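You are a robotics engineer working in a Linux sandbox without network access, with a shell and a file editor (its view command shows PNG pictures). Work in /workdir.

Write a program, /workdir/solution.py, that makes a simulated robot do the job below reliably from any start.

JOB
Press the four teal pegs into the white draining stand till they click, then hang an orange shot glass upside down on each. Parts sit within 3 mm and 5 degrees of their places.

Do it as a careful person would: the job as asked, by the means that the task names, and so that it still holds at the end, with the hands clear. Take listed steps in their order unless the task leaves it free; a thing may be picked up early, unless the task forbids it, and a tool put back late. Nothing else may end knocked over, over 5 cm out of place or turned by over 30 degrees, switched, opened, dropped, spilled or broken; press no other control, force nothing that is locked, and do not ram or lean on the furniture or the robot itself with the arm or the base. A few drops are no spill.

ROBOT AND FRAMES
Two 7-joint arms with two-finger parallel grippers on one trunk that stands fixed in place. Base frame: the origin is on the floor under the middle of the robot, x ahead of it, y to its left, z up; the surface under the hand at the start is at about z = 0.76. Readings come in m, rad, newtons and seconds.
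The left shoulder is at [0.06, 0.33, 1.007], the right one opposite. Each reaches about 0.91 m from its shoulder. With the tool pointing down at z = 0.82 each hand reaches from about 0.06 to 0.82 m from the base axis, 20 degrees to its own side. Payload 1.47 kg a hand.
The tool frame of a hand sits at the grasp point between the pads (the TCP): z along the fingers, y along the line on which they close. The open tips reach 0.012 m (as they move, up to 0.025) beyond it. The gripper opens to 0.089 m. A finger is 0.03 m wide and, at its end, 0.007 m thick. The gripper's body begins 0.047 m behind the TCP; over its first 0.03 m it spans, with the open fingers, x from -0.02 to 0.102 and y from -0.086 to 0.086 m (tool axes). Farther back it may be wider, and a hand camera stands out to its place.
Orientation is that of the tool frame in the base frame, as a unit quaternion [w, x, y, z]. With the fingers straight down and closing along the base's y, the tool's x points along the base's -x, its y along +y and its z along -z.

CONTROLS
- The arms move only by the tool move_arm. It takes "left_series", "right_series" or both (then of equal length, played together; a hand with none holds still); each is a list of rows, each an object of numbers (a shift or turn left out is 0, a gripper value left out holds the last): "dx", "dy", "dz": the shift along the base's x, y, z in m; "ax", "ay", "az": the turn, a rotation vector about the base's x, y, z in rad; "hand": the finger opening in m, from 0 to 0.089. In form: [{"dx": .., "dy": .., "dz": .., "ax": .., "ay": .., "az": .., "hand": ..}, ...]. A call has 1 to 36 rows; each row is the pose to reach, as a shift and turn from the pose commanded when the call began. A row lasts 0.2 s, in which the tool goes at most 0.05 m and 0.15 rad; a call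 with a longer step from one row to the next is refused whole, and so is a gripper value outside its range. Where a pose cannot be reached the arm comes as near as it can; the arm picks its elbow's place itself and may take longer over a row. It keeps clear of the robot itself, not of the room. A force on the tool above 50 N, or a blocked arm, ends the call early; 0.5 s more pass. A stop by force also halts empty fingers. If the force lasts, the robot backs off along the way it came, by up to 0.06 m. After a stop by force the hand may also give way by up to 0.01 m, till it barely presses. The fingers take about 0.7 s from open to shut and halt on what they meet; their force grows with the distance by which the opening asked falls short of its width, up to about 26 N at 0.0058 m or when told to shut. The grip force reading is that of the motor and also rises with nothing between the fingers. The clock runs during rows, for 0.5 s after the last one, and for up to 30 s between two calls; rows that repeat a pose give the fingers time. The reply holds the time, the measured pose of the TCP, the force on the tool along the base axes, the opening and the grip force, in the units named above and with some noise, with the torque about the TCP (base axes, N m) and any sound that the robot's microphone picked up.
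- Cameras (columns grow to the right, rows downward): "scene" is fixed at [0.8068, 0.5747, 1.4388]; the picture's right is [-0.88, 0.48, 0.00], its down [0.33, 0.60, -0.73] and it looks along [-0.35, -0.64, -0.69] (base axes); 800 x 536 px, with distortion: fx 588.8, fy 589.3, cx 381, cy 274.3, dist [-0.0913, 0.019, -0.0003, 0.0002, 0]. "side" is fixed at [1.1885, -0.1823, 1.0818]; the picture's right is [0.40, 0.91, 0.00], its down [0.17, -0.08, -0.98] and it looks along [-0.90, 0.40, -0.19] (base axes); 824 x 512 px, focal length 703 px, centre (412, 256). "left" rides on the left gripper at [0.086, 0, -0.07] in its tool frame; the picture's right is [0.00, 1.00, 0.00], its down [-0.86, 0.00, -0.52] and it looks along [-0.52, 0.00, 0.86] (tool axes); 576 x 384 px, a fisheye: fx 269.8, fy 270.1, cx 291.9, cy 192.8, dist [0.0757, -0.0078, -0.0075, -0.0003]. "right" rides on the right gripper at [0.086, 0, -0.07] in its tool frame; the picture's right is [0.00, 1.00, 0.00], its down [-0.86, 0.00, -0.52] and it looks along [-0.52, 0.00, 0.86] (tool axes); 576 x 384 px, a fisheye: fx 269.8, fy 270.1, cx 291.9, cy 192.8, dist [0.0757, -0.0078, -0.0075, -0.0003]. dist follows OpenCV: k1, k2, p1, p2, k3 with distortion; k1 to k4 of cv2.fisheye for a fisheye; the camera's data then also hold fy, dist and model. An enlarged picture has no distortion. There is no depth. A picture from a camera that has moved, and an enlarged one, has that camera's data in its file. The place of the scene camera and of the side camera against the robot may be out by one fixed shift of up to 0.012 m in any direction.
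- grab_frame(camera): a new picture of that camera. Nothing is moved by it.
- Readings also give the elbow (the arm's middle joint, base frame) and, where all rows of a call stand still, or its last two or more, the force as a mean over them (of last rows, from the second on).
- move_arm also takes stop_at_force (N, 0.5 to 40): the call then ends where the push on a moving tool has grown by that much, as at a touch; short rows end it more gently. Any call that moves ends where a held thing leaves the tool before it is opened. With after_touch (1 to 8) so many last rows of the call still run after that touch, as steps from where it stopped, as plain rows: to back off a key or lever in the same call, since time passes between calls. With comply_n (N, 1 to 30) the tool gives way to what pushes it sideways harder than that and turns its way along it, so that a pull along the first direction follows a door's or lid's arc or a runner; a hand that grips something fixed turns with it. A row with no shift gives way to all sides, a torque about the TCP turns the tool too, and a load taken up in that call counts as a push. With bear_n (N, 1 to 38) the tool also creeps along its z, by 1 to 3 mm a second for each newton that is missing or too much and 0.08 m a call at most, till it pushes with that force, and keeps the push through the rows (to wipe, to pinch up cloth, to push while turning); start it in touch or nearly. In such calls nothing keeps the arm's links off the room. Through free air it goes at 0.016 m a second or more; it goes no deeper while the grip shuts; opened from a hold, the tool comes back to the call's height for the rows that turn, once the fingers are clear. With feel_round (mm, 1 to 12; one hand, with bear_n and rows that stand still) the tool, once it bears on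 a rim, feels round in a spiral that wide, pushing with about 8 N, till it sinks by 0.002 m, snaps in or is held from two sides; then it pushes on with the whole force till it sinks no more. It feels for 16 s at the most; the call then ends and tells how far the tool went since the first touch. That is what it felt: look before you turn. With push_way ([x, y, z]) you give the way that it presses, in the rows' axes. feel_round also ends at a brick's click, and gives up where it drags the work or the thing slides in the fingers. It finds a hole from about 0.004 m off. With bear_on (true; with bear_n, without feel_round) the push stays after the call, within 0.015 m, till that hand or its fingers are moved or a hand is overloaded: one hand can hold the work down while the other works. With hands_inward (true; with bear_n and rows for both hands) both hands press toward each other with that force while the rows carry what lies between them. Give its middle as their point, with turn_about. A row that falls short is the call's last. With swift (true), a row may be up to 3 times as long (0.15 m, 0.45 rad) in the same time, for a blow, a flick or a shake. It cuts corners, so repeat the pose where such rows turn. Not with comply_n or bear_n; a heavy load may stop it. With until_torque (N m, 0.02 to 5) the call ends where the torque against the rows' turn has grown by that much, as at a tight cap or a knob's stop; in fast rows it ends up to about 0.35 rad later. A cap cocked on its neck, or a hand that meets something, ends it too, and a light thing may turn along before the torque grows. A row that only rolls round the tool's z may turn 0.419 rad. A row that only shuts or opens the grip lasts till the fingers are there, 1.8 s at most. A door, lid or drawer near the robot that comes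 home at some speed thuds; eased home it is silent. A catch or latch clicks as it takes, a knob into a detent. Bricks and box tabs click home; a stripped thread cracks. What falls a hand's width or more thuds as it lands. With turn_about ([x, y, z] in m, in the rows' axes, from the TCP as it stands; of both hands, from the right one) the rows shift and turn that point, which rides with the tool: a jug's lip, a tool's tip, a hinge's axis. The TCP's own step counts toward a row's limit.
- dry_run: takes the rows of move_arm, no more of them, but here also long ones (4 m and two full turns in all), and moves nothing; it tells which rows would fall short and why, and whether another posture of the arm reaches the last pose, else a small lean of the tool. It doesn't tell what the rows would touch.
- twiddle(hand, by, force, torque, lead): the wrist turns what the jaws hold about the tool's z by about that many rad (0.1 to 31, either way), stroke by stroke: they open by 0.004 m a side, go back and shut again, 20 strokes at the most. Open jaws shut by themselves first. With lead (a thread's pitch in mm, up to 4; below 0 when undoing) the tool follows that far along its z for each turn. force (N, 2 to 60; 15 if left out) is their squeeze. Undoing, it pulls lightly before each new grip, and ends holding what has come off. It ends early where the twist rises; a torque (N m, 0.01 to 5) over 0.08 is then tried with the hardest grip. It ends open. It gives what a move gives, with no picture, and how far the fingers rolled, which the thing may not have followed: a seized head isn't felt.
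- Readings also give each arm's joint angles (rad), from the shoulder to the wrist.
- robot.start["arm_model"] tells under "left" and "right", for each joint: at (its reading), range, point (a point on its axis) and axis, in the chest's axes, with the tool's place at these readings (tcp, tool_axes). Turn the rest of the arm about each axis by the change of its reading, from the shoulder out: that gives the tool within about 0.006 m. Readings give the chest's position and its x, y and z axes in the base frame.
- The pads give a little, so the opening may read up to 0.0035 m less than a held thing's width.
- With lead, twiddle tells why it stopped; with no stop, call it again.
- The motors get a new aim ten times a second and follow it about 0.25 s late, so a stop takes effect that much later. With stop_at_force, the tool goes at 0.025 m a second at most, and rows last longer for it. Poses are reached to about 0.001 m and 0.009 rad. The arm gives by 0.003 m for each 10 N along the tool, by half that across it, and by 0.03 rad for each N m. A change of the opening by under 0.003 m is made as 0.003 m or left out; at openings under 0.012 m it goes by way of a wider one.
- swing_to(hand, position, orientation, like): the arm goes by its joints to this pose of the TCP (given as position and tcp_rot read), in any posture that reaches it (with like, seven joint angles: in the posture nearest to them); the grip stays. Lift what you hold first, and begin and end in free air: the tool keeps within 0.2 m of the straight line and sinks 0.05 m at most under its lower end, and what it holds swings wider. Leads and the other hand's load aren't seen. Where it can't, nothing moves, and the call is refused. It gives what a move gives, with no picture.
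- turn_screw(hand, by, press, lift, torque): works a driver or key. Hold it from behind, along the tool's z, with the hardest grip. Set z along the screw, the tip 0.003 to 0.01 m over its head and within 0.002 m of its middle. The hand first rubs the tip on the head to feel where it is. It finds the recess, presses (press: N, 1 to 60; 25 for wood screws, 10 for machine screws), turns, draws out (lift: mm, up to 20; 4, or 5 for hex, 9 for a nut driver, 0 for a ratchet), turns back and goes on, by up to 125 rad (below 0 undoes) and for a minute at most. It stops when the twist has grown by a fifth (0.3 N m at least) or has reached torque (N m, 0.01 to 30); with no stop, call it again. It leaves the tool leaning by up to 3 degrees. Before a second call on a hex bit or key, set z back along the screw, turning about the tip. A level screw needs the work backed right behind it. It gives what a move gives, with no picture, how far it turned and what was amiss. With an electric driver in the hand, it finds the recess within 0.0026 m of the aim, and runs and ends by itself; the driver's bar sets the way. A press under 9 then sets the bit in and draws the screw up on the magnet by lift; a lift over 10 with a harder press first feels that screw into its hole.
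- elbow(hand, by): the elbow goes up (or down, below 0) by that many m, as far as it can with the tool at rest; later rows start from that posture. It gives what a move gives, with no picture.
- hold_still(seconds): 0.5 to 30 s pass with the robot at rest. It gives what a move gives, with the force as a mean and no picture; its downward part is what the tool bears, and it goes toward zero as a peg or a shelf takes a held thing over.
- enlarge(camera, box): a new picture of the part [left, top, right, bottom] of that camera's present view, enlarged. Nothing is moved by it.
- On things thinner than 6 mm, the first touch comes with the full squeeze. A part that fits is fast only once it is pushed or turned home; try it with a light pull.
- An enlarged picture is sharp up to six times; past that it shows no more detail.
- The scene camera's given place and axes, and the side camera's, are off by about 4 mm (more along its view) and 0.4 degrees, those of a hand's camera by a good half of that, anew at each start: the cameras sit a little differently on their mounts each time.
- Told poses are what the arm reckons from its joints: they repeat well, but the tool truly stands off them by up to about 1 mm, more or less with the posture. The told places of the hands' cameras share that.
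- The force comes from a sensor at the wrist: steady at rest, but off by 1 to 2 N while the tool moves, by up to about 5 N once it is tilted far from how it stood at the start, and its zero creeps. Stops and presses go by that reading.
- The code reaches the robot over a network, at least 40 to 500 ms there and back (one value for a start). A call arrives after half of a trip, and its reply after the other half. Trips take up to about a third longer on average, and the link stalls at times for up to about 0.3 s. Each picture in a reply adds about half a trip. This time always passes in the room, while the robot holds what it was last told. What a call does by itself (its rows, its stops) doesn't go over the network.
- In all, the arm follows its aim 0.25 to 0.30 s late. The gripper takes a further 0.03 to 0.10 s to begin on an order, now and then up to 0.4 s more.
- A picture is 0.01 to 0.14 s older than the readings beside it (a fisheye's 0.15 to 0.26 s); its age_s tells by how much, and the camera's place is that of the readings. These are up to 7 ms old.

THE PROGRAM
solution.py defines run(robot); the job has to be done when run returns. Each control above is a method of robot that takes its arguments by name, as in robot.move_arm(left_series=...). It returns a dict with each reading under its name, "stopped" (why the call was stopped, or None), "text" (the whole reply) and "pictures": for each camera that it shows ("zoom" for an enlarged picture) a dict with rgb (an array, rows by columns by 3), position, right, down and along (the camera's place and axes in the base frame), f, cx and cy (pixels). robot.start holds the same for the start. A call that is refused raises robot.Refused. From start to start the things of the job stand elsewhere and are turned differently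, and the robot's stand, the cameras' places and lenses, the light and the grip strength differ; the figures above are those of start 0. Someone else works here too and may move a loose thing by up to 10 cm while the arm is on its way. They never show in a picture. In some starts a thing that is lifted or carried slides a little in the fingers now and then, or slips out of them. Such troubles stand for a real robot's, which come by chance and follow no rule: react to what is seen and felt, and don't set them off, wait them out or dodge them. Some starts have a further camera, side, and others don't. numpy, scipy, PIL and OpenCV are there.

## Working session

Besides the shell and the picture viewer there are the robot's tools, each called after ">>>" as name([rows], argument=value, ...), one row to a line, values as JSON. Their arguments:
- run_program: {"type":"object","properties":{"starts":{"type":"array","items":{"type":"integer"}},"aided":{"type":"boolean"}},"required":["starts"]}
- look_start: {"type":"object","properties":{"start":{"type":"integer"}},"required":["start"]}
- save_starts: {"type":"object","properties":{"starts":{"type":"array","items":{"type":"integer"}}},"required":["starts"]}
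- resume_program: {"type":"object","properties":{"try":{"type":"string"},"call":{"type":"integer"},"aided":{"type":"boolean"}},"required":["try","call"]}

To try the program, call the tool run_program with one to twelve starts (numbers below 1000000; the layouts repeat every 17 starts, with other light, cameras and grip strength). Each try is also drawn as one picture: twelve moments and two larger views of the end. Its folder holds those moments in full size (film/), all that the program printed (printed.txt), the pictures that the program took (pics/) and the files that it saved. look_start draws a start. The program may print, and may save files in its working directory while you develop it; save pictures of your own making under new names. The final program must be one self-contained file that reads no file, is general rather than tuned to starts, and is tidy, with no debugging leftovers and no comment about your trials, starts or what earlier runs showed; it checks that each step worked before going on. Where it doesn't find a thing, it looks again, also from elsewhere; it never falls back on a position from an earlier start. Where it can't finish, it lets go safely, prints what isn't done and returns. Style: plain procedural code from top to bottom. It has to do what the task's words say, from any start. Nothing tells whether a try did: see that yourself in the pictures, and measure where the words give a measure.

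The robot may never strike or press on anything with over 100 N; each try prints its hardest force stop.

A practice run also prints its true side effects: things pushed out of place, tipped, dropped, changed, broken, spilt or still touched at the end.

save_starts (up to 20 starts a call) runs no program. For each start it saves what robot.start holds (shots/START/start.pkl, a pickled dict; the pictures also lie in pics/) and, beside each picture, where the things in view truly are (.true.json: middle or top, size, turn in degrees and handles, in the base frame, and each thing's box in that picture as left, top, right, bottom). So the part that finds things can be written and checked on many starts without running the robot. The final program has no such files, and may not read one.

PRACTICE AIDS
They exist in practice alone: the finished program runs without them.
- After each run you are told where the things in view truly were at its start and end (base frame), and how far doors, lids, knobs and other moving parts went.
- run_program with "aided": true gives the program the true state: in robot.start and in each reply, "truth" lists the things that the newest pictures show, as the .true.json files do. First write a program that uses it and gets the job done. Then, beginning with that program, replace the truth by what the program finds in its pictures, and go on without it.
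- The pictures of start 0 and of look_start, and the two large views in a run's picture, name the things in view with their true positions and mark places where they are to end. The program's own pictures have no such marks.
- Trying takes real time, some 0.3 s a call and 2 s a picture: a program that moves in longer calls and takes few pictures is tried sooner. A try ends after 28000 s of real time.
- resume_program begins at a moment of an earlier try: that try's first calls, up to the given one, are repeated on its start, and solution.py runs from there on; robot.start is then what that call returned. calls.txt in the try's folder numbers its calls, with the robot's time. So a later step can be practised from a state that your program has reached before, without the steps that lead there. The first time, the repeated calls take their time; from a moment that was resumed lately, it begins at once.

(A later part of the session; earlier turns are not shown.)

>>> run_program(starts=[2041,2044,2045,2046,2047,2048,2050,2055], aided=false)

```text
start 2041: the program ran to its end; ended at 782 s after 480 calls; force stops 0; side effects: none; picture: runs/021_start2041/film.png
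truly, at the start (base frame, m): orange shot glass middle [0.613, 0.155, 0.781], turned 179.0 degrees; orange shot glass middle [0.561, -0.027, 0.801], turned -105.0 degrees; orange shot glass middle [0.595, -0.108, 0.801], turned -90.0 degrees; orange shot glass middle [0.595, -0.184, 0.801], turned -90.0 degrees; teal peg middle [0.669, 0.044, 0.811], turned -90.0 degrees; teal peg middle [0.669, -0.032, 0.811], turned -90.0 degrees; teal peg middle [0.669, -0.108, 0.811], turned -90.0 degrees; teal peg middle [0.669, -0.184, 0.811], turned -90.0 degrees; kitchen scale tare button middle [0.594, 0.295, 0.779], slid to -0.0 (shut 0.0, open 0.002); grey work board middle [0.69, -0.07, 0.771], turned -90.0 degrees; kitchen scale middle [0.68, 0.35, 0.769], turned -90.0 degrees; white draining stand middle [0.765, -0.07, 0.779], turned -90.0 degrees
truly, at the end (base frame, m): orange shot glass middle [0.765, -0.185, 0.835], turned 141.0 degrees; orange shot glass middle [0.766, -0.108, 0.835], turned 124.0 degrees; orange shot glass middle [0.766, -0.033, 0.835], turned 50.0 degrees; orange shot glass middle [0.765, 0.044, 0.835], turned 50.0 degrees; teal peg middle [0.765, 0.044, 0.819], turned -80.0 degrees; teal peg middle [0.765, -0.108, 0.819], turned -100.0 degrees; teal peg middle [0.765, -0.032, 0.819], turned -70.0 degrees; teal peg middle [0.765, -0.184, 0.819], turned -90.0 degrees; kitchen scale tare button middle [0.594, 0.295, 0.779], slid to -0.0 (shut 0.0, open 0.002); kitchen scale middle [0.68, 0.35, 0.769], turned -90.0 degrees
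truly, parts that move: kitchen scale tare button slides from 0 (shut) to 2 (open) mm: -0 at the start, -0 to -0 on the way, -0 at the end; spare carton front wall turns from 0 (shut) to 90 (open) degrees: -0 at the start, -0 to -0 on the way, -0 at the end; spare carton top flap turns from 0 (shut) to 100 (open) degrees: -0 at the start, -0 to -0 on the way, -0 at the end; spare carton lid turns from 0 (shut) to 100 (open) degrees: -0 at the start, -0 to -0 on the way, -0 at the end; ink pad lid turns from 0 (shut) to 180 (open) degrees: 180 at the start, 180 to 180 on the way, 180 at the end
All four pegs are home and bear their glasses.

start 2044: the program ran to its end; ended at 910 s after 589 calls; force stops 0; side effects: none; picture: runs/021_start2044/film.png
truly, at the start (base frame, m): orange shot glass middle [0.53, 0.125, 0.801], turned -2.0 degrees; orange shot glass middle [0.545, 0.018, 0.801], turned -90.0 degrees; orange shot glass middle [0.545, -0.058, 0.801], turned -90.0 degrees; orange shot glass middle [0.545, -0.134, 0.801], turned -90.0 degrees; teal peg middle [0.619, 0.094, 0.811], turned -90.0 degrees; teal peg middle [0.635, 0.176, 0.772], turned 105.0 degrees; teal peg middle [0.619, -0.058, 0.811], turned -90.0 degrees; teal peg middle [0.619, -0.134, 0.811], turned -90.0 degrees; kitchen scale tare button middle [0.544, 0.345, 0.779], slid to -0.0 (shut 0.0, open 0.002); grey work board middle [0.64, -0.02, 0.771], turned -90.0 degrees; kitchen scale middle [0.63, 0.4, 0.769], turned -90.0 degrees
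truly, at the end (base frame, m): orange shot glass middle [0.716, -0.133, 0.835], turned -178.0 degrees; orange shot glass middle [0.716, 0.018, 0.835], turned 64.0 degrees; orange shot glass middle [0.716, 0.094, 0.835], turned -100.0 degrees; orange shot glass middle [0.715, -0.057, 0.835], turned 109.0 degrees; teal peg middle [0.716, -0.058, 0.819], turned -110.0 degrees; teal peg middle [0.716, -0.134, 0.819], turned 150.0 degrees; teal peg middle [0.716, 0.018, 0.819], turned -70.0 degrees; teal peg middle [0.716, 0.094, 0.819], turned -71.0 degrees; kitchen scale tare button middle [0.544, 0.345, 0.779], slid to -0.0 (shut 0.0, open 0.002); kitchen scale middle [0.63, 0.4, 0.769], turned -90.0 degrees; round tray middle [0.66, -0.48, 0.772], turned -90.0 degrees
truly, parts that move: kitchen scale tare button slides from 0 (shut) to 2 (open) mm: -0 at the start, -0 to -0 on the way, -0 at the end; spare carton top flap turns from 0 (shut) to 100 (open) degrees: -0 at the start, -0 to -0 on the way, -0 at the end; spare carton front wall turns from 0 (shut) to 90 (open) degrees: -0 at the start, -0 to -0 on the way, -0 at the end; spare carton lid turns from 0 (shut) to 100 (open) degrees: -0 at the start, -0 to -0 on the way, -0 at the end; ink pad lid turns from 0 (shut) to 180 (open) degrees: 180 at the start, 180 to 180 on the way, 180 at the end
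Setback: a glass isn't where it was.
All four pegs are home and bear their glasses.

start 2045: the program ran to its end; ended at 822 s after 507 calls; force stops 0; side effects: none; picture: runs/021_start2045/film.png
truly, at the start (base frame, m): orange shot glass middle [0.507, 0.171, 0.801], turned 153.0 degrees; orange shot glass middle [0.524, 0.085, 0.801], turned -169.0 degrees; orange shot glass middle [0.545, -0.008, 0.801], turned -90.0 degrees; orange shot glass middle [0.545, -0.084, 0.801], turned -90.0 degrees; teal peg middle [0.617, 0.175, 0.781], turned 170.0 degrees; teal peg middle [0.619, 0.068, 0.811], turned -90.0 degrees; teal peg middle [0.619, -0.008, 0.811], turned -90.0 degrees; teal peg middle [0.619, -0.084, 0.811], turned -90.0 degrees; grey work board middle [0.64, 0.03, 0.771], turned -90.0 degrees; white draining stand middle [0.715, 0.03, 0.779], turned -90.0 degrees; kitchen scale tare button middle [0.544, 0.395, 0.779], slid to -0.0 (shut 0.0, open 0.002)
truly, at the end (base frame, m): orange shot glass middle [0.715, -0.084, 0.835], turned 7.0 degrees; orange shot glass middle [0.716, 0.144, 0.835], turned 149.0 degrees; orange shot glass middle [0.716, 0.068, 0.835], turned 70.0 degrees; orange shot glass middle [0.716, -0.008, 0.835], turned 120.0 degrees; teal peg middle [0.716, -0.008, 0.819], turned -178.0 degrees; teal peg middle [0.716, -0.084, 0.819], turned -110.0 degrees; teal peg middle [0.716, 0.068, 0.819], turned -80.0 degrees; teal peg middle [0.716, 0.144, 0.819], turned -60.0 degrees; kitchen scale tare button middle [0.544, 0.395, 0.779], slid to -0.0 (shut 0.0, open 0.002); kitchen scale middle [0.63, 0.45, 0.769], turned -90.0 degrees; round tray middle [0.66, -0.43, 0.772], turned -90.0 degrees
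truly, parts that move: kitchen scale tare button slides from 0 (shut) to 2 (open) mm: -0 at the start, -0 to -0 on the way, -0 at the end; spare carton front wall turns from 0 (shut) to 90 (open) degrees: -0 at the start, -0 to -0 on the way, -0 at the end; spare carton top flap turns from 0 (shut) to 100 (open) degrees: -0 at the start, -0 to -0 on the way, -0 at the end; ink pad lid turns from 0 (shut) to 180 (open) degrees: 180 at the start, 180 to 180 on the way, 180 at the end
All four pegs are home and bear their glasses.

start 2046: the program ran to its end; ended at 915 s after 476 calls; force stops 0; side effects: none; picture: runs/021_start2046/film.png
truly, at the start (base frame, m): orange shot glass middle [0.581, 0.061, 0.801], turned 159.0 degrees; orange shot glass middle [0.595, -0.032, 0.801], turned -90.0 degrees; orange shot glass middle [0.595, -0.108, 0.801], turned -90.0 degrees; orange shot glass middle [0.595, -0.184, 0.801], turned -90.0 degrees; teal peg middle [0.669, 0.044, 0.811], turned -90.0 degrees; teal peg middle [0.669, -0.032, 0.811], turned -90.0 degrees; teal peg middle [0.669, -0.108, 0.811], turned -90.0 degrees; teal peg middle [0.669, -0.184, 0.811], turned -90.0 degrees; kitchen scale tare button middle [0.594, 0.295, 0.779], slid to -0.0 (shut 0.0, open 0.002); kitchen scale middle [0.68, 0.35, 0.769], turned -90.0 degrees; grey work board middle [0.69, -0.07, 0.771], turned -90.0 degrees
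truly, at the end (base frame, m): orange shot glass middle [0.765, 0.044, 0.835], turned -178.0 degrees; orange shot glass middle [0.765, -0.184, 0.835], turned 100.0 degrees; orange shot glass middle [0.765, -0.109, 0.835], turned 110.0 degrees; orange shot glass middle [0.765, -0.032, 0.835], turned 51.0 degrees; teal peg middle [0.765, 0.044, 0.819], turned -80.0 degrees; teal peg middle [0.765, -0.108, 0.819], turned -99.0 degrees; teal peg middle [0.765, -0.032, 0.819], turned -70.0 degrees; teal peg middle [0.765, -0.184, 0.819], turned -100.0 degrees; kitchen scale tare button middle [0.594, 0.295, 0.779], slid to -0.0 (shut 0.0, open 0.002); kitchen scale middle [0.68, 0.35, 0.769], turned -90.0 degrees
truly, parts that move: kitchen scale tare button slides from 0 (shut) to 2 (open) mm: -0 at the start, -0 to -0 on the way, -0 at the end; spare carton front wall turns from 0 (shut) to 90 (open) degrees: -0 at the start, -0 to -0 on the way, -0 at the end; spare carton top flap turns from 0 (shut) to 100 (open) degrees: -0 at the start, -0 to -0 on the way, -0 at the end; spare carton lid turns from 0 (shut) to 100 (open) degrees: -0 at the start, -0 to -0 on the way, -0 at the end; ink pad lid turns from 0 (shut) to 180 (open) degrees: 180 at the start, 180 to 180 on the way, 180 at the end
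All four pegs are home and bear their glasses.

start 2047: the program ran to its end; ended at 791 s after 481 calls; force stops 0; side effects: none; picture: runs/021_start2047/film.png
truly, at the start (base frame, m): orange shot glass middle [0.545, 0.094, 0.801], turned -90.0 degrees; orange shot glass middle [0.509, 0.019, 0.801], turned 140.0 degrees; orange shot glass middle [0.545, -0.058, 0.801], turned -90.0 degrees; orange shot glass middle [0.545, -0.134, 0.801], turned -90.0 degrees; teal peg middle [0.619, 0.094, 0.811], turned -90.0 degrees; teal peg middle [0.619, 0.018, 0.811], turned -90.0 degrees; teal peg middle [0.619, -0.058, 0.811], turned -90.0 degrees; teal peg middle [0.619, -0.134, 0.811], turned -90.0 degrees; kitchen scale tare button middle [0.544, 0.345, 0.779], slid to -0.0 (shut 0.0, open 0.002); kitchen scale middle [0.63, 0.4, 0.769], turned -90.0 degrees; grey work board middle [0.64, -0.02, 0.771], turned -90.0 degrees
truly, at the end (base frame, m): orange shot glass middle [0.715, 0.094, 0.835], turned 70.0 degrees; orange shot glass middle [0.715, -0.057, 0.835], turned 50.0 degrees; orange shot glass middle [0.715, 0.018, 0.835], turned -100.0 degrees; orange shot glass middle [0.716, -0.134, 0.835], turned 90.0 degrees; teal peg middle [0.715, -0.134, 0.819], turned -120.0 degrees; teal peg middle [0.715, -0.058, 0.819], turned -100.0 degrees; teal peg middle [0.715, 0.018, 0.819], turned -70.0 degrees; teal peg middle [0.715, 0.094, 0.819], turned -70.0 degrees; kitchen scale tare button middle [0.544, 0.345, 0.779], slid to -0.0 (shut 0.0, open 0.002); kitchen scale middle [0.63, 0.4, 0.769], turned -90.0 degrees; round tray middle [0.66, -0.48, 0.772], turned -90.0 degrees
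truly, parts that move: kitchen scale tare button slides from 0 (shut) to 2 (open) mm: -0 at the start, -0 to -0 on the way, -0 at the end; spare carton front wall turns from 0 (shut) to 90 (open) degrees: -0 at the start, -0 to -0 on the way, -0 at the end; spare carton top flap turns from 0 (shut) to 100 (open) degrees: -0 at the start, -0 to -0 on the way, -0 at the end; ink pad lid turns from 0 (shut) to 180 (open) degrees: 180 at the start, 180 to 180 on the way, 180 at the end
All four pegs are home and bear their glasses.

start 2048: the program ran to its end; ended at 889 s after 504 calls; force stops 0; side effects: none; picture: runs/021_start2048/film.png
truly, at the start (base frame, m): orange shot glass middle [0.574, 0.18, 0.801], turned 16.0 degrees; orange shot glass middle [0.556, 0.098, 0.801], turned 149.0 degrees; orange shot glass middle [0.595, -0.008, 0.801], turned -90.0 degrees; orange shot glass middle [0.595, -0.084, 0.801], turned -90.0 degrees; teal peg middle [0.669, 0.144, 0.811], turned -90.0 degrees; teal peg middle [0.669, 0.068, 0.811], turned -90.0 degrees; teal peg middle [0.669, -0.008, 0.811], turned -90.0 degrees; teal peg middle [0.669, -0.084, 0.811], turned -90.0 degrees; kitchen scale tare button middle [0.594, 0.395, 0.779], slid to -0.0 (shut 0.0, open 0.002); grey work board middle [0.69, 0.03, 0.771], turned -90.0 degrees; kitchen scale middle [0.68, 0.45, 0.769], turned -90.0 degrees; white draining stand middle [0.765, 0.03, 0.779], turned -90.0 degrees
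truly, at the end (base frame, m): orange shot glass middle [0.766, -0.084, 0.835], turned 54.0 degrees; orange shot glass middle [0.766, 0.144, 0.835], turned -160.0 degrees; orange shot glass middle [0.766, 0.068, 0.835], turned 50.0 degrees; orange shot glass middle [0.766, -0.008, 0.835], turned 100.0 degrees; teal peg middle [0.766, 0.144, 0.819], turned -90.0 degrees; teal peg middle [0.766, 0.068, 0.819], turned -80.0 degrees; teal peg middle [0.766, -0.008, 0.819], turned -90.0 degrees; teal peg middle [0.766, -0.084, 0.819], turned -100.0 degrees; kitchen scale tare button middle [0.594, 0.395, 0.779], slid to -0.0 (shut 0.0, open 0.002); kitchen scale middle [0.68, 0.45, 0.769], turned -90.0 degrees; round tray middle [0.71, -0.43, 0.772], turned -90.0 degrees
truly, parts that move: kitchen scale tare button slides from 0 (shut) to 2 (open) mm: -0 at the start, -0 to -0 on the way, -0 at the end; spare carton front wall turns from 0 (shut) to 90 (open) degrees: -0 at the start, -0 to -0 on the way, -0 at the end; spare carton top flap turns from 0 (shut) to 100 (open) degrees: -0 at the start, -0 to -0 on the way, -0 at the end; spare carton lid turns from 0 (shut) to 100 (open) degrees: -0 at the start, -0 to -0 on the way, -0 at the end; ink pad lid turns from 0 (shut) to 180 (open) degrees: 180 at the start, 180 to 180 on the way, 180 at the end
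All four pegs are home and bear their glasses.

start 2050: the program ran to its end; ended at 903 s after 650 calls; force stops 0; side effects: none; picture: runs/021_start2050/film.png
truly, at the start (base frame, m): orange shot glass middle [0.499, 0.063, 0.781], turned 113.0 degrees; orange shot glass middle [0.595, 0.018, 0.801], turned -90.0 degrees; orange shot glass middle [0.595, -0.058, 0.801], turned -90.0 degrees; orange shot glass middle [0.595, -0.134, 0.801], turned -90.0 degrees; teal peg middle [0.652, 0.167, 0.772], turned 97.0 degrees; teal peg middle [0.669, 0.018, 0.811], turned -90.0 degrees; teal peg middle [0.669, -0.058, 0.811], turned -90.0 degrees; teal peg middle [0.669, -0.134, 0.811], turned -90.0 degrees; kitchen scale tare button middle [0.594, 0.345, 0.779], slid to -0.0 (shut 0.0, open 0.002)
truly, at the end (base frame, m): orange shot glass middle [0.766, 0.093, 0.835], turned 94.0 degrees; orange shot glass middle [0.766, -0.134, 0.835], turned 120.0 degrees; orange shot glass middle [0.765, -0.059, 0.835], turned 110.0 degrees; orange shot glass middle [0.765, 0.017, 0.835], turned 40.0 degrees; teal peg middle [0.765, -0.134, 0.819], turned 110.0 degrees; teal peg middle [0.765, 0.018, 0.819], turned -91.0 degrees; teal peg middle [0.766, 0.094, 0.819], turned -60.0 degrees; teal peg middle [0.765, -0.058, 0.819], turned -80.0 degrees; kitchen scale tare button middle [0.594, 0.345, 0.779], slid to -0.0 (shut 0.0, open 0.002); kitchen scale middle [0.68, 0.4, 0.769], turned -90.0 degrees; round tray middle [0.71, -0.48, 0.772], turned -90.0 degrees
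truly, parts that move: kitchen scale tare button slides from 0 (shut) to 2 (open) mm: -0 at the start, -0 to -0 on the way, -0 at the end; spare carton front wall turns from 0 (shut) to 90 (open) degrees: -0 at the start, -0 to -0 on the way, -0 at the end; spare carton top flap turns from 0 (shut) to 100 (open) degrees: -0 at the start, -0 to -0 on the way, -0 at the end; spare carton lid turns from 0 (shut) to 100 (open) degrees: -0 at the start, -0 to -0 on the way, -0 at the end; ink pad lid turns from 0 (shut) to 180 (open) degrees: 180 at the start, 180 to 180 on the way, 180 at the end
Setback: no peg can be taken.
All four pegs are home and bear their glasses.

start 2055: the program ran to its end; ended at 949 s after 631 calls; force stops 0; side effects: none; picture: runs/021_start2055/film.png
truly, at the start (base frame, m): orange shot glass middle [0.595, 0.044, 0.801], turned -90.0 degrees; orange shot glass middle [0.581, -0.041, 0.801], turned 158.0 degrees; orange shot glass middle [0.595, -0.108, 0.801], turned -90.0 degrees; orange shot glass middle [0.595, -0.184, 0.801], turned -90.0 degrees; teal peg middle [0.695, 0.075, 0.778], turned 41.0 degrees; teal peg middle [0.686, 0.131, 0.772], turned 41.0 degrees; teal peg middle [0.669, -0.108, 0.811], turned -90.0 degrees; teal peg middle [0.669, -0.184, 0.811], turned -90.0 degrees; grey work board middle [0.69, -0.07, 0.771], turned -90.0 degrees; kitchen scale tare button middle [0.594, 0.295, 0.779], slid to -0.0 (shut 0.0, open 0.002); round tray middle [0.71, -0.53, 0.772], turned -90.0 degrees; white draining stand middle [0.765, -0.07, 0.779], turned -90.0 degrees
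truly, at the end (base frame, m): orange shot glass middle [0.766, -0.034, 0.835], turned 58.0 degrees; orange shot glass middle [0.765, -0.108, 0.835], turned -137.0 degrees; orange shot glass middle [0.766, -0.184, 0.835], turned 80.0 degrees; orange shot glass middle [0.765, 0.043, 0.835], turned 50.0 degrees; teal peg middle [0.765, -0.032, 0.819], turned -64.0 degrees; teal peg middle [0.765, 0.044, 0.819], turned -87.0 degrees; teal peg middle [0.765, -0.108, 0.819], turned -90.0 degrees; teal peg middle [0.765, -0.184, 0.819], turned -100.0 degrees; kitchen scale tare button middle [0.594, 0.295, 0.779], slid to -0.0 (shut 0.0, open 0.002); kitchen scale middle [0.68, 0.35, 0.769], turned -90.0 degrees
truly, parts that move: kitchen scale tare button slides from 0 (shut) to 2 (open) mm: -0 at the start, -0 to -0 on the way, -0 at the end; spare carton front wall turns from 0 (shut) to 90 (open) degrees: -0 at the start, -0 to -0 on the way, -0 at the end; spare carton top flap turns from 0 (shut) to 100 (open) degrees: -0 at the start, -0 to -0 on the way, -0 at the end; spare carton lid turns from 0 (shut) to 100 (open) degrees: -0 at the start, -0 to -0 on the way, -0 at the end; ink pad lid turns from 0 (shut) to 180 (open) degrees: 180 at the start, 180 to 180 on the way, 180 at the end
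Setback: a glass isn't where it was.
All four pegs are home and bear their glasses.
```

```bash
cd /workdir && cmp solution.py dev/final_b.py && echo "final in place"; python3 - <<'P'
L=[l.split() for l in open('runs/020_start2043/calls.txt') if l[0].isdigit()]
s=''.join({'move_arm':'m','dry_run':'d','enlarge':'E','swing_to':'S'}.get(l[3],'?') for l in L)
for i in range(0,len(s),80): print('%4d %7s'%(i+1,L[i][1]),s[i:i+80])
P
```

```text
final in place
   1     0.2 dmmdmmEEEdmdmEEEdmdmEEEdmEEEdmmEEEdmEEEdmdmEEEdmEEEdmmEEEdmEEEdmmdmmEmEmmmmmEdmm
  81   150.0 EdmmEEmmmmmmEEdmdmEmmmmmmmdmEmmmmmmmmmmmmmmmmdmmdmmEmEmmmmmEdmEmmmmmmmdmEmmmmmmm
 161   287.1 mmmmmmmmmdmmEmEmmmmmmmEdmEmmmmmmmmdmEmmmmmmmmmmmmmmmdmmEmEmmmmmmEdmmmmmmdmmEmEmm
 241   416.2 mmmmEdmmEdmmEEmmmmmmmEEdmdmEmmmmmmmdmEmmmmmmmmmmmmmmmdmmEmEmmmmmmEdmmmEdmmmEEmmm
 321   558.9 mmmmEEdmdmmEmmmmmmmEdmdmmEmEmmmmmmmEdmEdmmmEEmmmmmmEEdmdmmEmmmmmmmmEmdmmEmEmmmmm
 401   705.3 EdmmmEdmmmEEmmmmmEEdmdmmEmmmdmdmEEEdmdmEEEdmdmEEEdmEEEdmmEEEdmEEEdmdmEEEdmEEEdmm
 481   830.4 EEEdmEEEdmEmmmmmmEdmdmmEmEmmmmmEdmmEdmmmEEmmmmmEEdmdmmEmmmmmmmmEdmdmEEEdmdmEEEdm
 561   983.9 dmEEEdmEEEdmmEEEdmEEEdmdmEEEdmEEEdmmEEEdmEEEdm
```

```bash
cd /workdir && cmp solution.py dev/final_b.py && cmp solution.py runs/021_start2050/solution.py && echo "final in place"; python3 - <<'P'
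L=[l.split() for l in open('runs/021_start2050/calls.txt') if l[0].isdigit()]
s=''.join({'move_arm':'m','dry_run':'d','enlarge':'E','swing_to':'S'}.get(l[3],'?') for l in L)
for i in range(0,420,70): print('%4d %7s'%(i+1,L[i][1]),s[i:i+70])
P
grep -H Setback runs/02[01]_*/printed.txt | cut -c6-110; for d in runs/013_start27 runs/015_start78; do grep -m1 -A9 STOCK $d/log.txt | grep "peg\|STOCK" | cut -c1-120; grep PICK $d/log.txt | grep peg | cut -c1-140; done
```

```text
final in place
   1     0.1 dmmdmmEEEdmdmEEEdmdmEEEdmEEEdmmEEEdmEEEdmdmEEEdmEEEdmmEEEdmEEEdmdmEEEd
  71   108.9 mEEEdmEEEdmEEEdmdmEEEdmEEEdmEEEdmEEEdmmdmmEmEmmmmmmEdmmEdmmEEmmmmmEEdm
 141   204.5 dmEmmmmmmmdmEmmmmmmmmmmmmmmmmdmmEmEmmmmmEdmEmmmmmmmmdmEmmmmmmmmmmmmmmm
 211   288.5 mmmmdmmdmmEmEmmmmmEdmEmmmmmmmdmEmmmmmmmmmmmmmmmmdmEEEdmdmEEEdmdmEEEdmE
 281   372.5 EEdmmEEEdmEEEdmdmEEEdmEEEdmmEEEdmEEEdmdmEEEdmEEEdmEEEdmEEEdmdmEEEdmEEE
 351   455.4 dmEEEdmEEEdmmdmmEmEmmmmmEdmEmmmmmmmdmEmmmmmmmmmmmmmmmmdmmdmmEmEmmmmmmE
020_start2043/printed.txt:Setback: the right arm was stopped: stopped in row 5 (right hand): the force on
020_start2056/printed.txt:Setback: a glass isn't where it was.
021_start2044/printed.txt:Setback: a glass isn't where it was.
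021_start2050/printed.txt:Setback: no peg can be taken.
021_start2055/printed.txt:Setback: a glass isn't where it was.
  90.2 STOCK True stand [ 0.7646 -0.0209] err[-0.4 -0.9  0. ] yaw-90.0 cam [ 1.7 -1.8 -4.6  2.4  1.3 -2.1] [ 1.1 -1.5  2
  90.2       peg [ 0.669 -0.135  0.812] [0. 0. 1.] None err[-0.2 -0.6  0.6] tilt0/0
  90.2       peg [0.669 0.017 0.812] [0. 0. 1.] None err[-0.4 -0.6  0.8] tilt0/0
  90.2       peg [ 0.669 -0.059  0.812] [0. 0. 1.] None err[-0.3 -0.6  1.2] tilt0/0
  90.2       peg [0.652 0.166 0.772] [ 0.99 -0.12  0.02] None err[-0.  -1.2  0.1] tilt89/88
  90.2 PICK #62 left peg [0.652 0.166 0.772] z [ 0.02 -0.   -1.  ] open 0.028 cost 1.19 rel 0.5 use 1 0.014
  90.2 PICK #62 left peg [0.652 0.166 0.772] z [ 0.02 -0.   -1.  ] open 0.028 cost 1.19 rel 0.5 use 1 0.014
 261.2 PICK #142 right peg [ 0.669 -0.135  0.812] z [ 0.48  0.13 -0.87] open 0.045 cost 0.70 rel 0.0 use 0 0.027
 321.4 PICK #180 left peg [ 0.669 -0.059  0.812] z [ 0.35 -0.35 -0.87] open 0.045 cost 0.67 rel 0.0 use 0 0.027
 396.0 PICK #225 left peg [0.669 0.017 0.812] z [ 0.43 -0.25 -0.87] open 0.045 cost 0.63 rel 0.0 use 0 0.027
  81.6 STOCK True stand [ 0.7663 -0.0192] err[1.3 0.8 0. ] yaw-90.0 cam [ 0.5  1.3  2.9 -3.9  1.9  0.5] [-1.3  0.2  5.9 
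  81.6       peg [0.67  0.019 0.812] [0. 0. 1.] None err[1.1 0.6 1.5] tilt0/0
  81.6       peg [ 0.67  -0.058  0.811] [0. 0. 1.] None err[1.5 0.4 0.2] tilt0/0
  81.6       peg [ 0.67  -0.133  0.812] [0. 0. 1.] None err[1.4 0.7 1. ] tilt0/0
  81.6       peg [0.653 0.168 0.772] [ 0.99 -0.11  0.04] None err[0.7 0.5 0. ] tilt88/88
  81.6 PICK #62 left peg [0.653 0.168 0.772] z [ 0.04 -0.   -1.  ] open 0.028 cost 1.17 rel 0.5 use 1 0.014
  81.6 PICK #62 left peg [0.653 0.168 0.772] z [ 0.04 -0.   -1.  ] open 0.028 cost 1.17 rel 0.5 use 1 0.014
 217.5 PICK #121 right peg [ 0.67  -0.133  0.812] z [ 0.48  0.13 -0.87] open 0.045 cost 0.70 rel 0.0 use 0 0.027
 310.3 PICK #195 right peg [ 0.671 -0.134  0.812] z [ 0.48  0.13 -0.87] open 0.045 cost 0.70 rel 0.0 use 0 0.027
 397.5 PICK #232 left peg [ 0.67  -0.057  0.811] z [ 0.35 -0.35 -0.87] open 0.045 cost 0.68 rel 0.0 use 0 0.027
 470.0 PICK #277 left peg [0.67  0.019 0.812] z [ 0.43 -0.25 -0.87] open 0.045 cost 0.63 rel 0.0 use 0 0.027
```

View /workdir/runs/021_start2050/film.png

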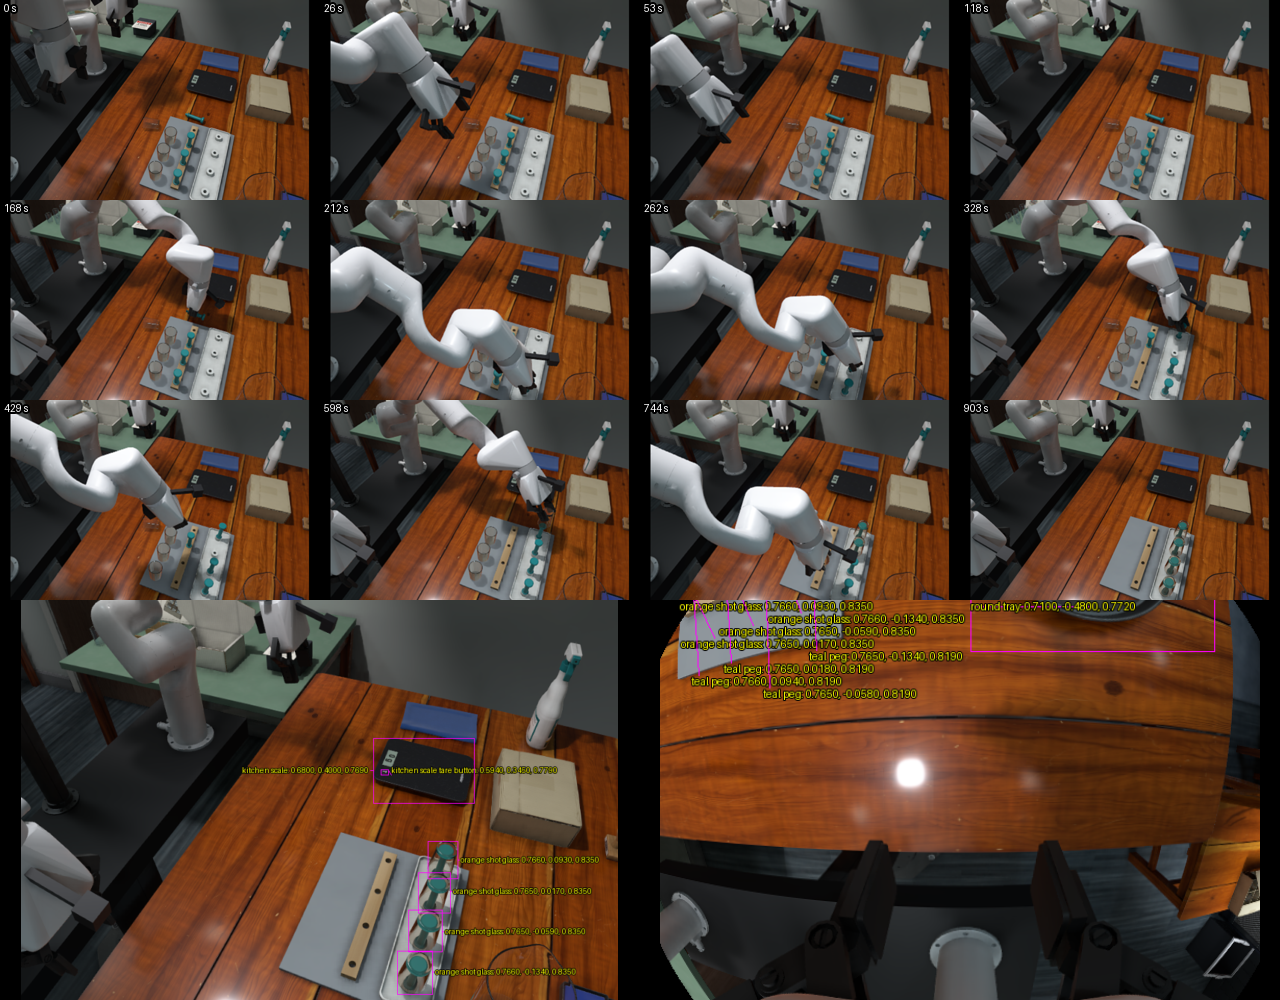

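```bash
cd /workdir && cmp solution.py dev/final_b.py && echo same && python3 -m py_compile solution.py && echo compiles && wc -l solution.py && grep -nE "open\(|pickle|truth|imwrite|np\.save|\.load\(|start [0-9]|trial|debug" solution.py; grep -n "^import\|^from" solution.py; ls runs | tail -20; for d in runs/02[01]_start20* runs/02*_start20*; do :; done; for d in $(ls -d runs/*_start20[45]*); do echo "$d: $(tr '\n' '|' < $d/printed.txt | cut -c1-250)"; done
```

```text
same
compiles
1386 solution.py
321:def agreement(found, sort, trials, blur=0):
322:    """For each trial (a mix of the ways) how well edges lie along the outline, and in how many views' worth it lies."""
323:    total, count = np.zeros(len(trials)), 0
325:        spots = (pixels + np.tensordot(trials, slopes, 1)).astype(np.float32)
328:        total += (edges.reshape(len(trials), -1) - 128.0) @ wanted * share / 127
353:        trials = draws * np.minimum(1, reach / (effects + 1e-9)) @ mixes.T
354:        score = agreement(found, sort, trials, 0 if reach < 4 else 2 if reach < 11 else 5)[0]
355:        best = np.argsort(trust * ((gone + trials) ** 2).sum(1) - score)[:len(ways)]
356:        step = trials[best[np.abs(draws[best] - draws[best[0]]).max(1) < 0.6]].mean(0)
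6:import functools
7:import itertools
8:from types import SimpleNamespace
10:import cv2
11:import numpy as np
12:from scipy.ndimage import maximum_filter
13:from scipy.optimize import least_squares
14:from scipy.spatial.transform import Rotation
018_start102
019_start85
019_start90
020_start2040
020_start2042
020_start2043
020_start2049
020_start2051
020_start2052
020_start2053
020_start2054
020_start2056
021_start2041
021_start2044
021_start2045
021_start2046
021_start2047
021_start2048
021_start2050
021_start2055
runs/020_start2040: All four pegs are home and bear their glasses.|
runs/020_start2042: All four pegs are home and bear their glasses.|
runs/020_start2043: Setback: the right arm was stopped: stopped in row 5 (right hand): the force on the tool changed by as much as was asked; the commanded pose now lies on the row's line, as far along as the tool got.|All four pegs are home and bear their glasses.|
runs/020_start2049: All four pegs are home and bear their glasses.|
runs/020_start2051: All four pegs are home and bear their glasses.|
runs/020_start2052: All four pegs are home and bear their glasses.|
runs/020_start2053: All four pegs are home and bear their glasses.|
runs/020_start2054: All four pegs are home and bear their glasses.|
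runs/020_start2056: Setback: a glass isn't where it was.|All four pegs are home and bear their glasses.|
runs/021_start2041: All four pegs are home and bear their glasses.|
runs/021_start2044: Setback: a glass isn't where it was.|All four pegs are home and bear their glasses.|
runs/021_start2045: All four pegs are home and bear their glasses.|
runs/021_start2046: All four pegs are home and bear their glasses.|
runs/021_start2047: All four pegs are home and bear their glasses.|
runs/021_start2048: All four pegs are home and bear their glasses.|
runs/021_start2050: Setback: no peg can be taken.|All four pegs are home and bear their glasses.|
runs/021_start2055: Setback: a glass isn't where it was.|All four pegs are home and bear their glasses.|
```

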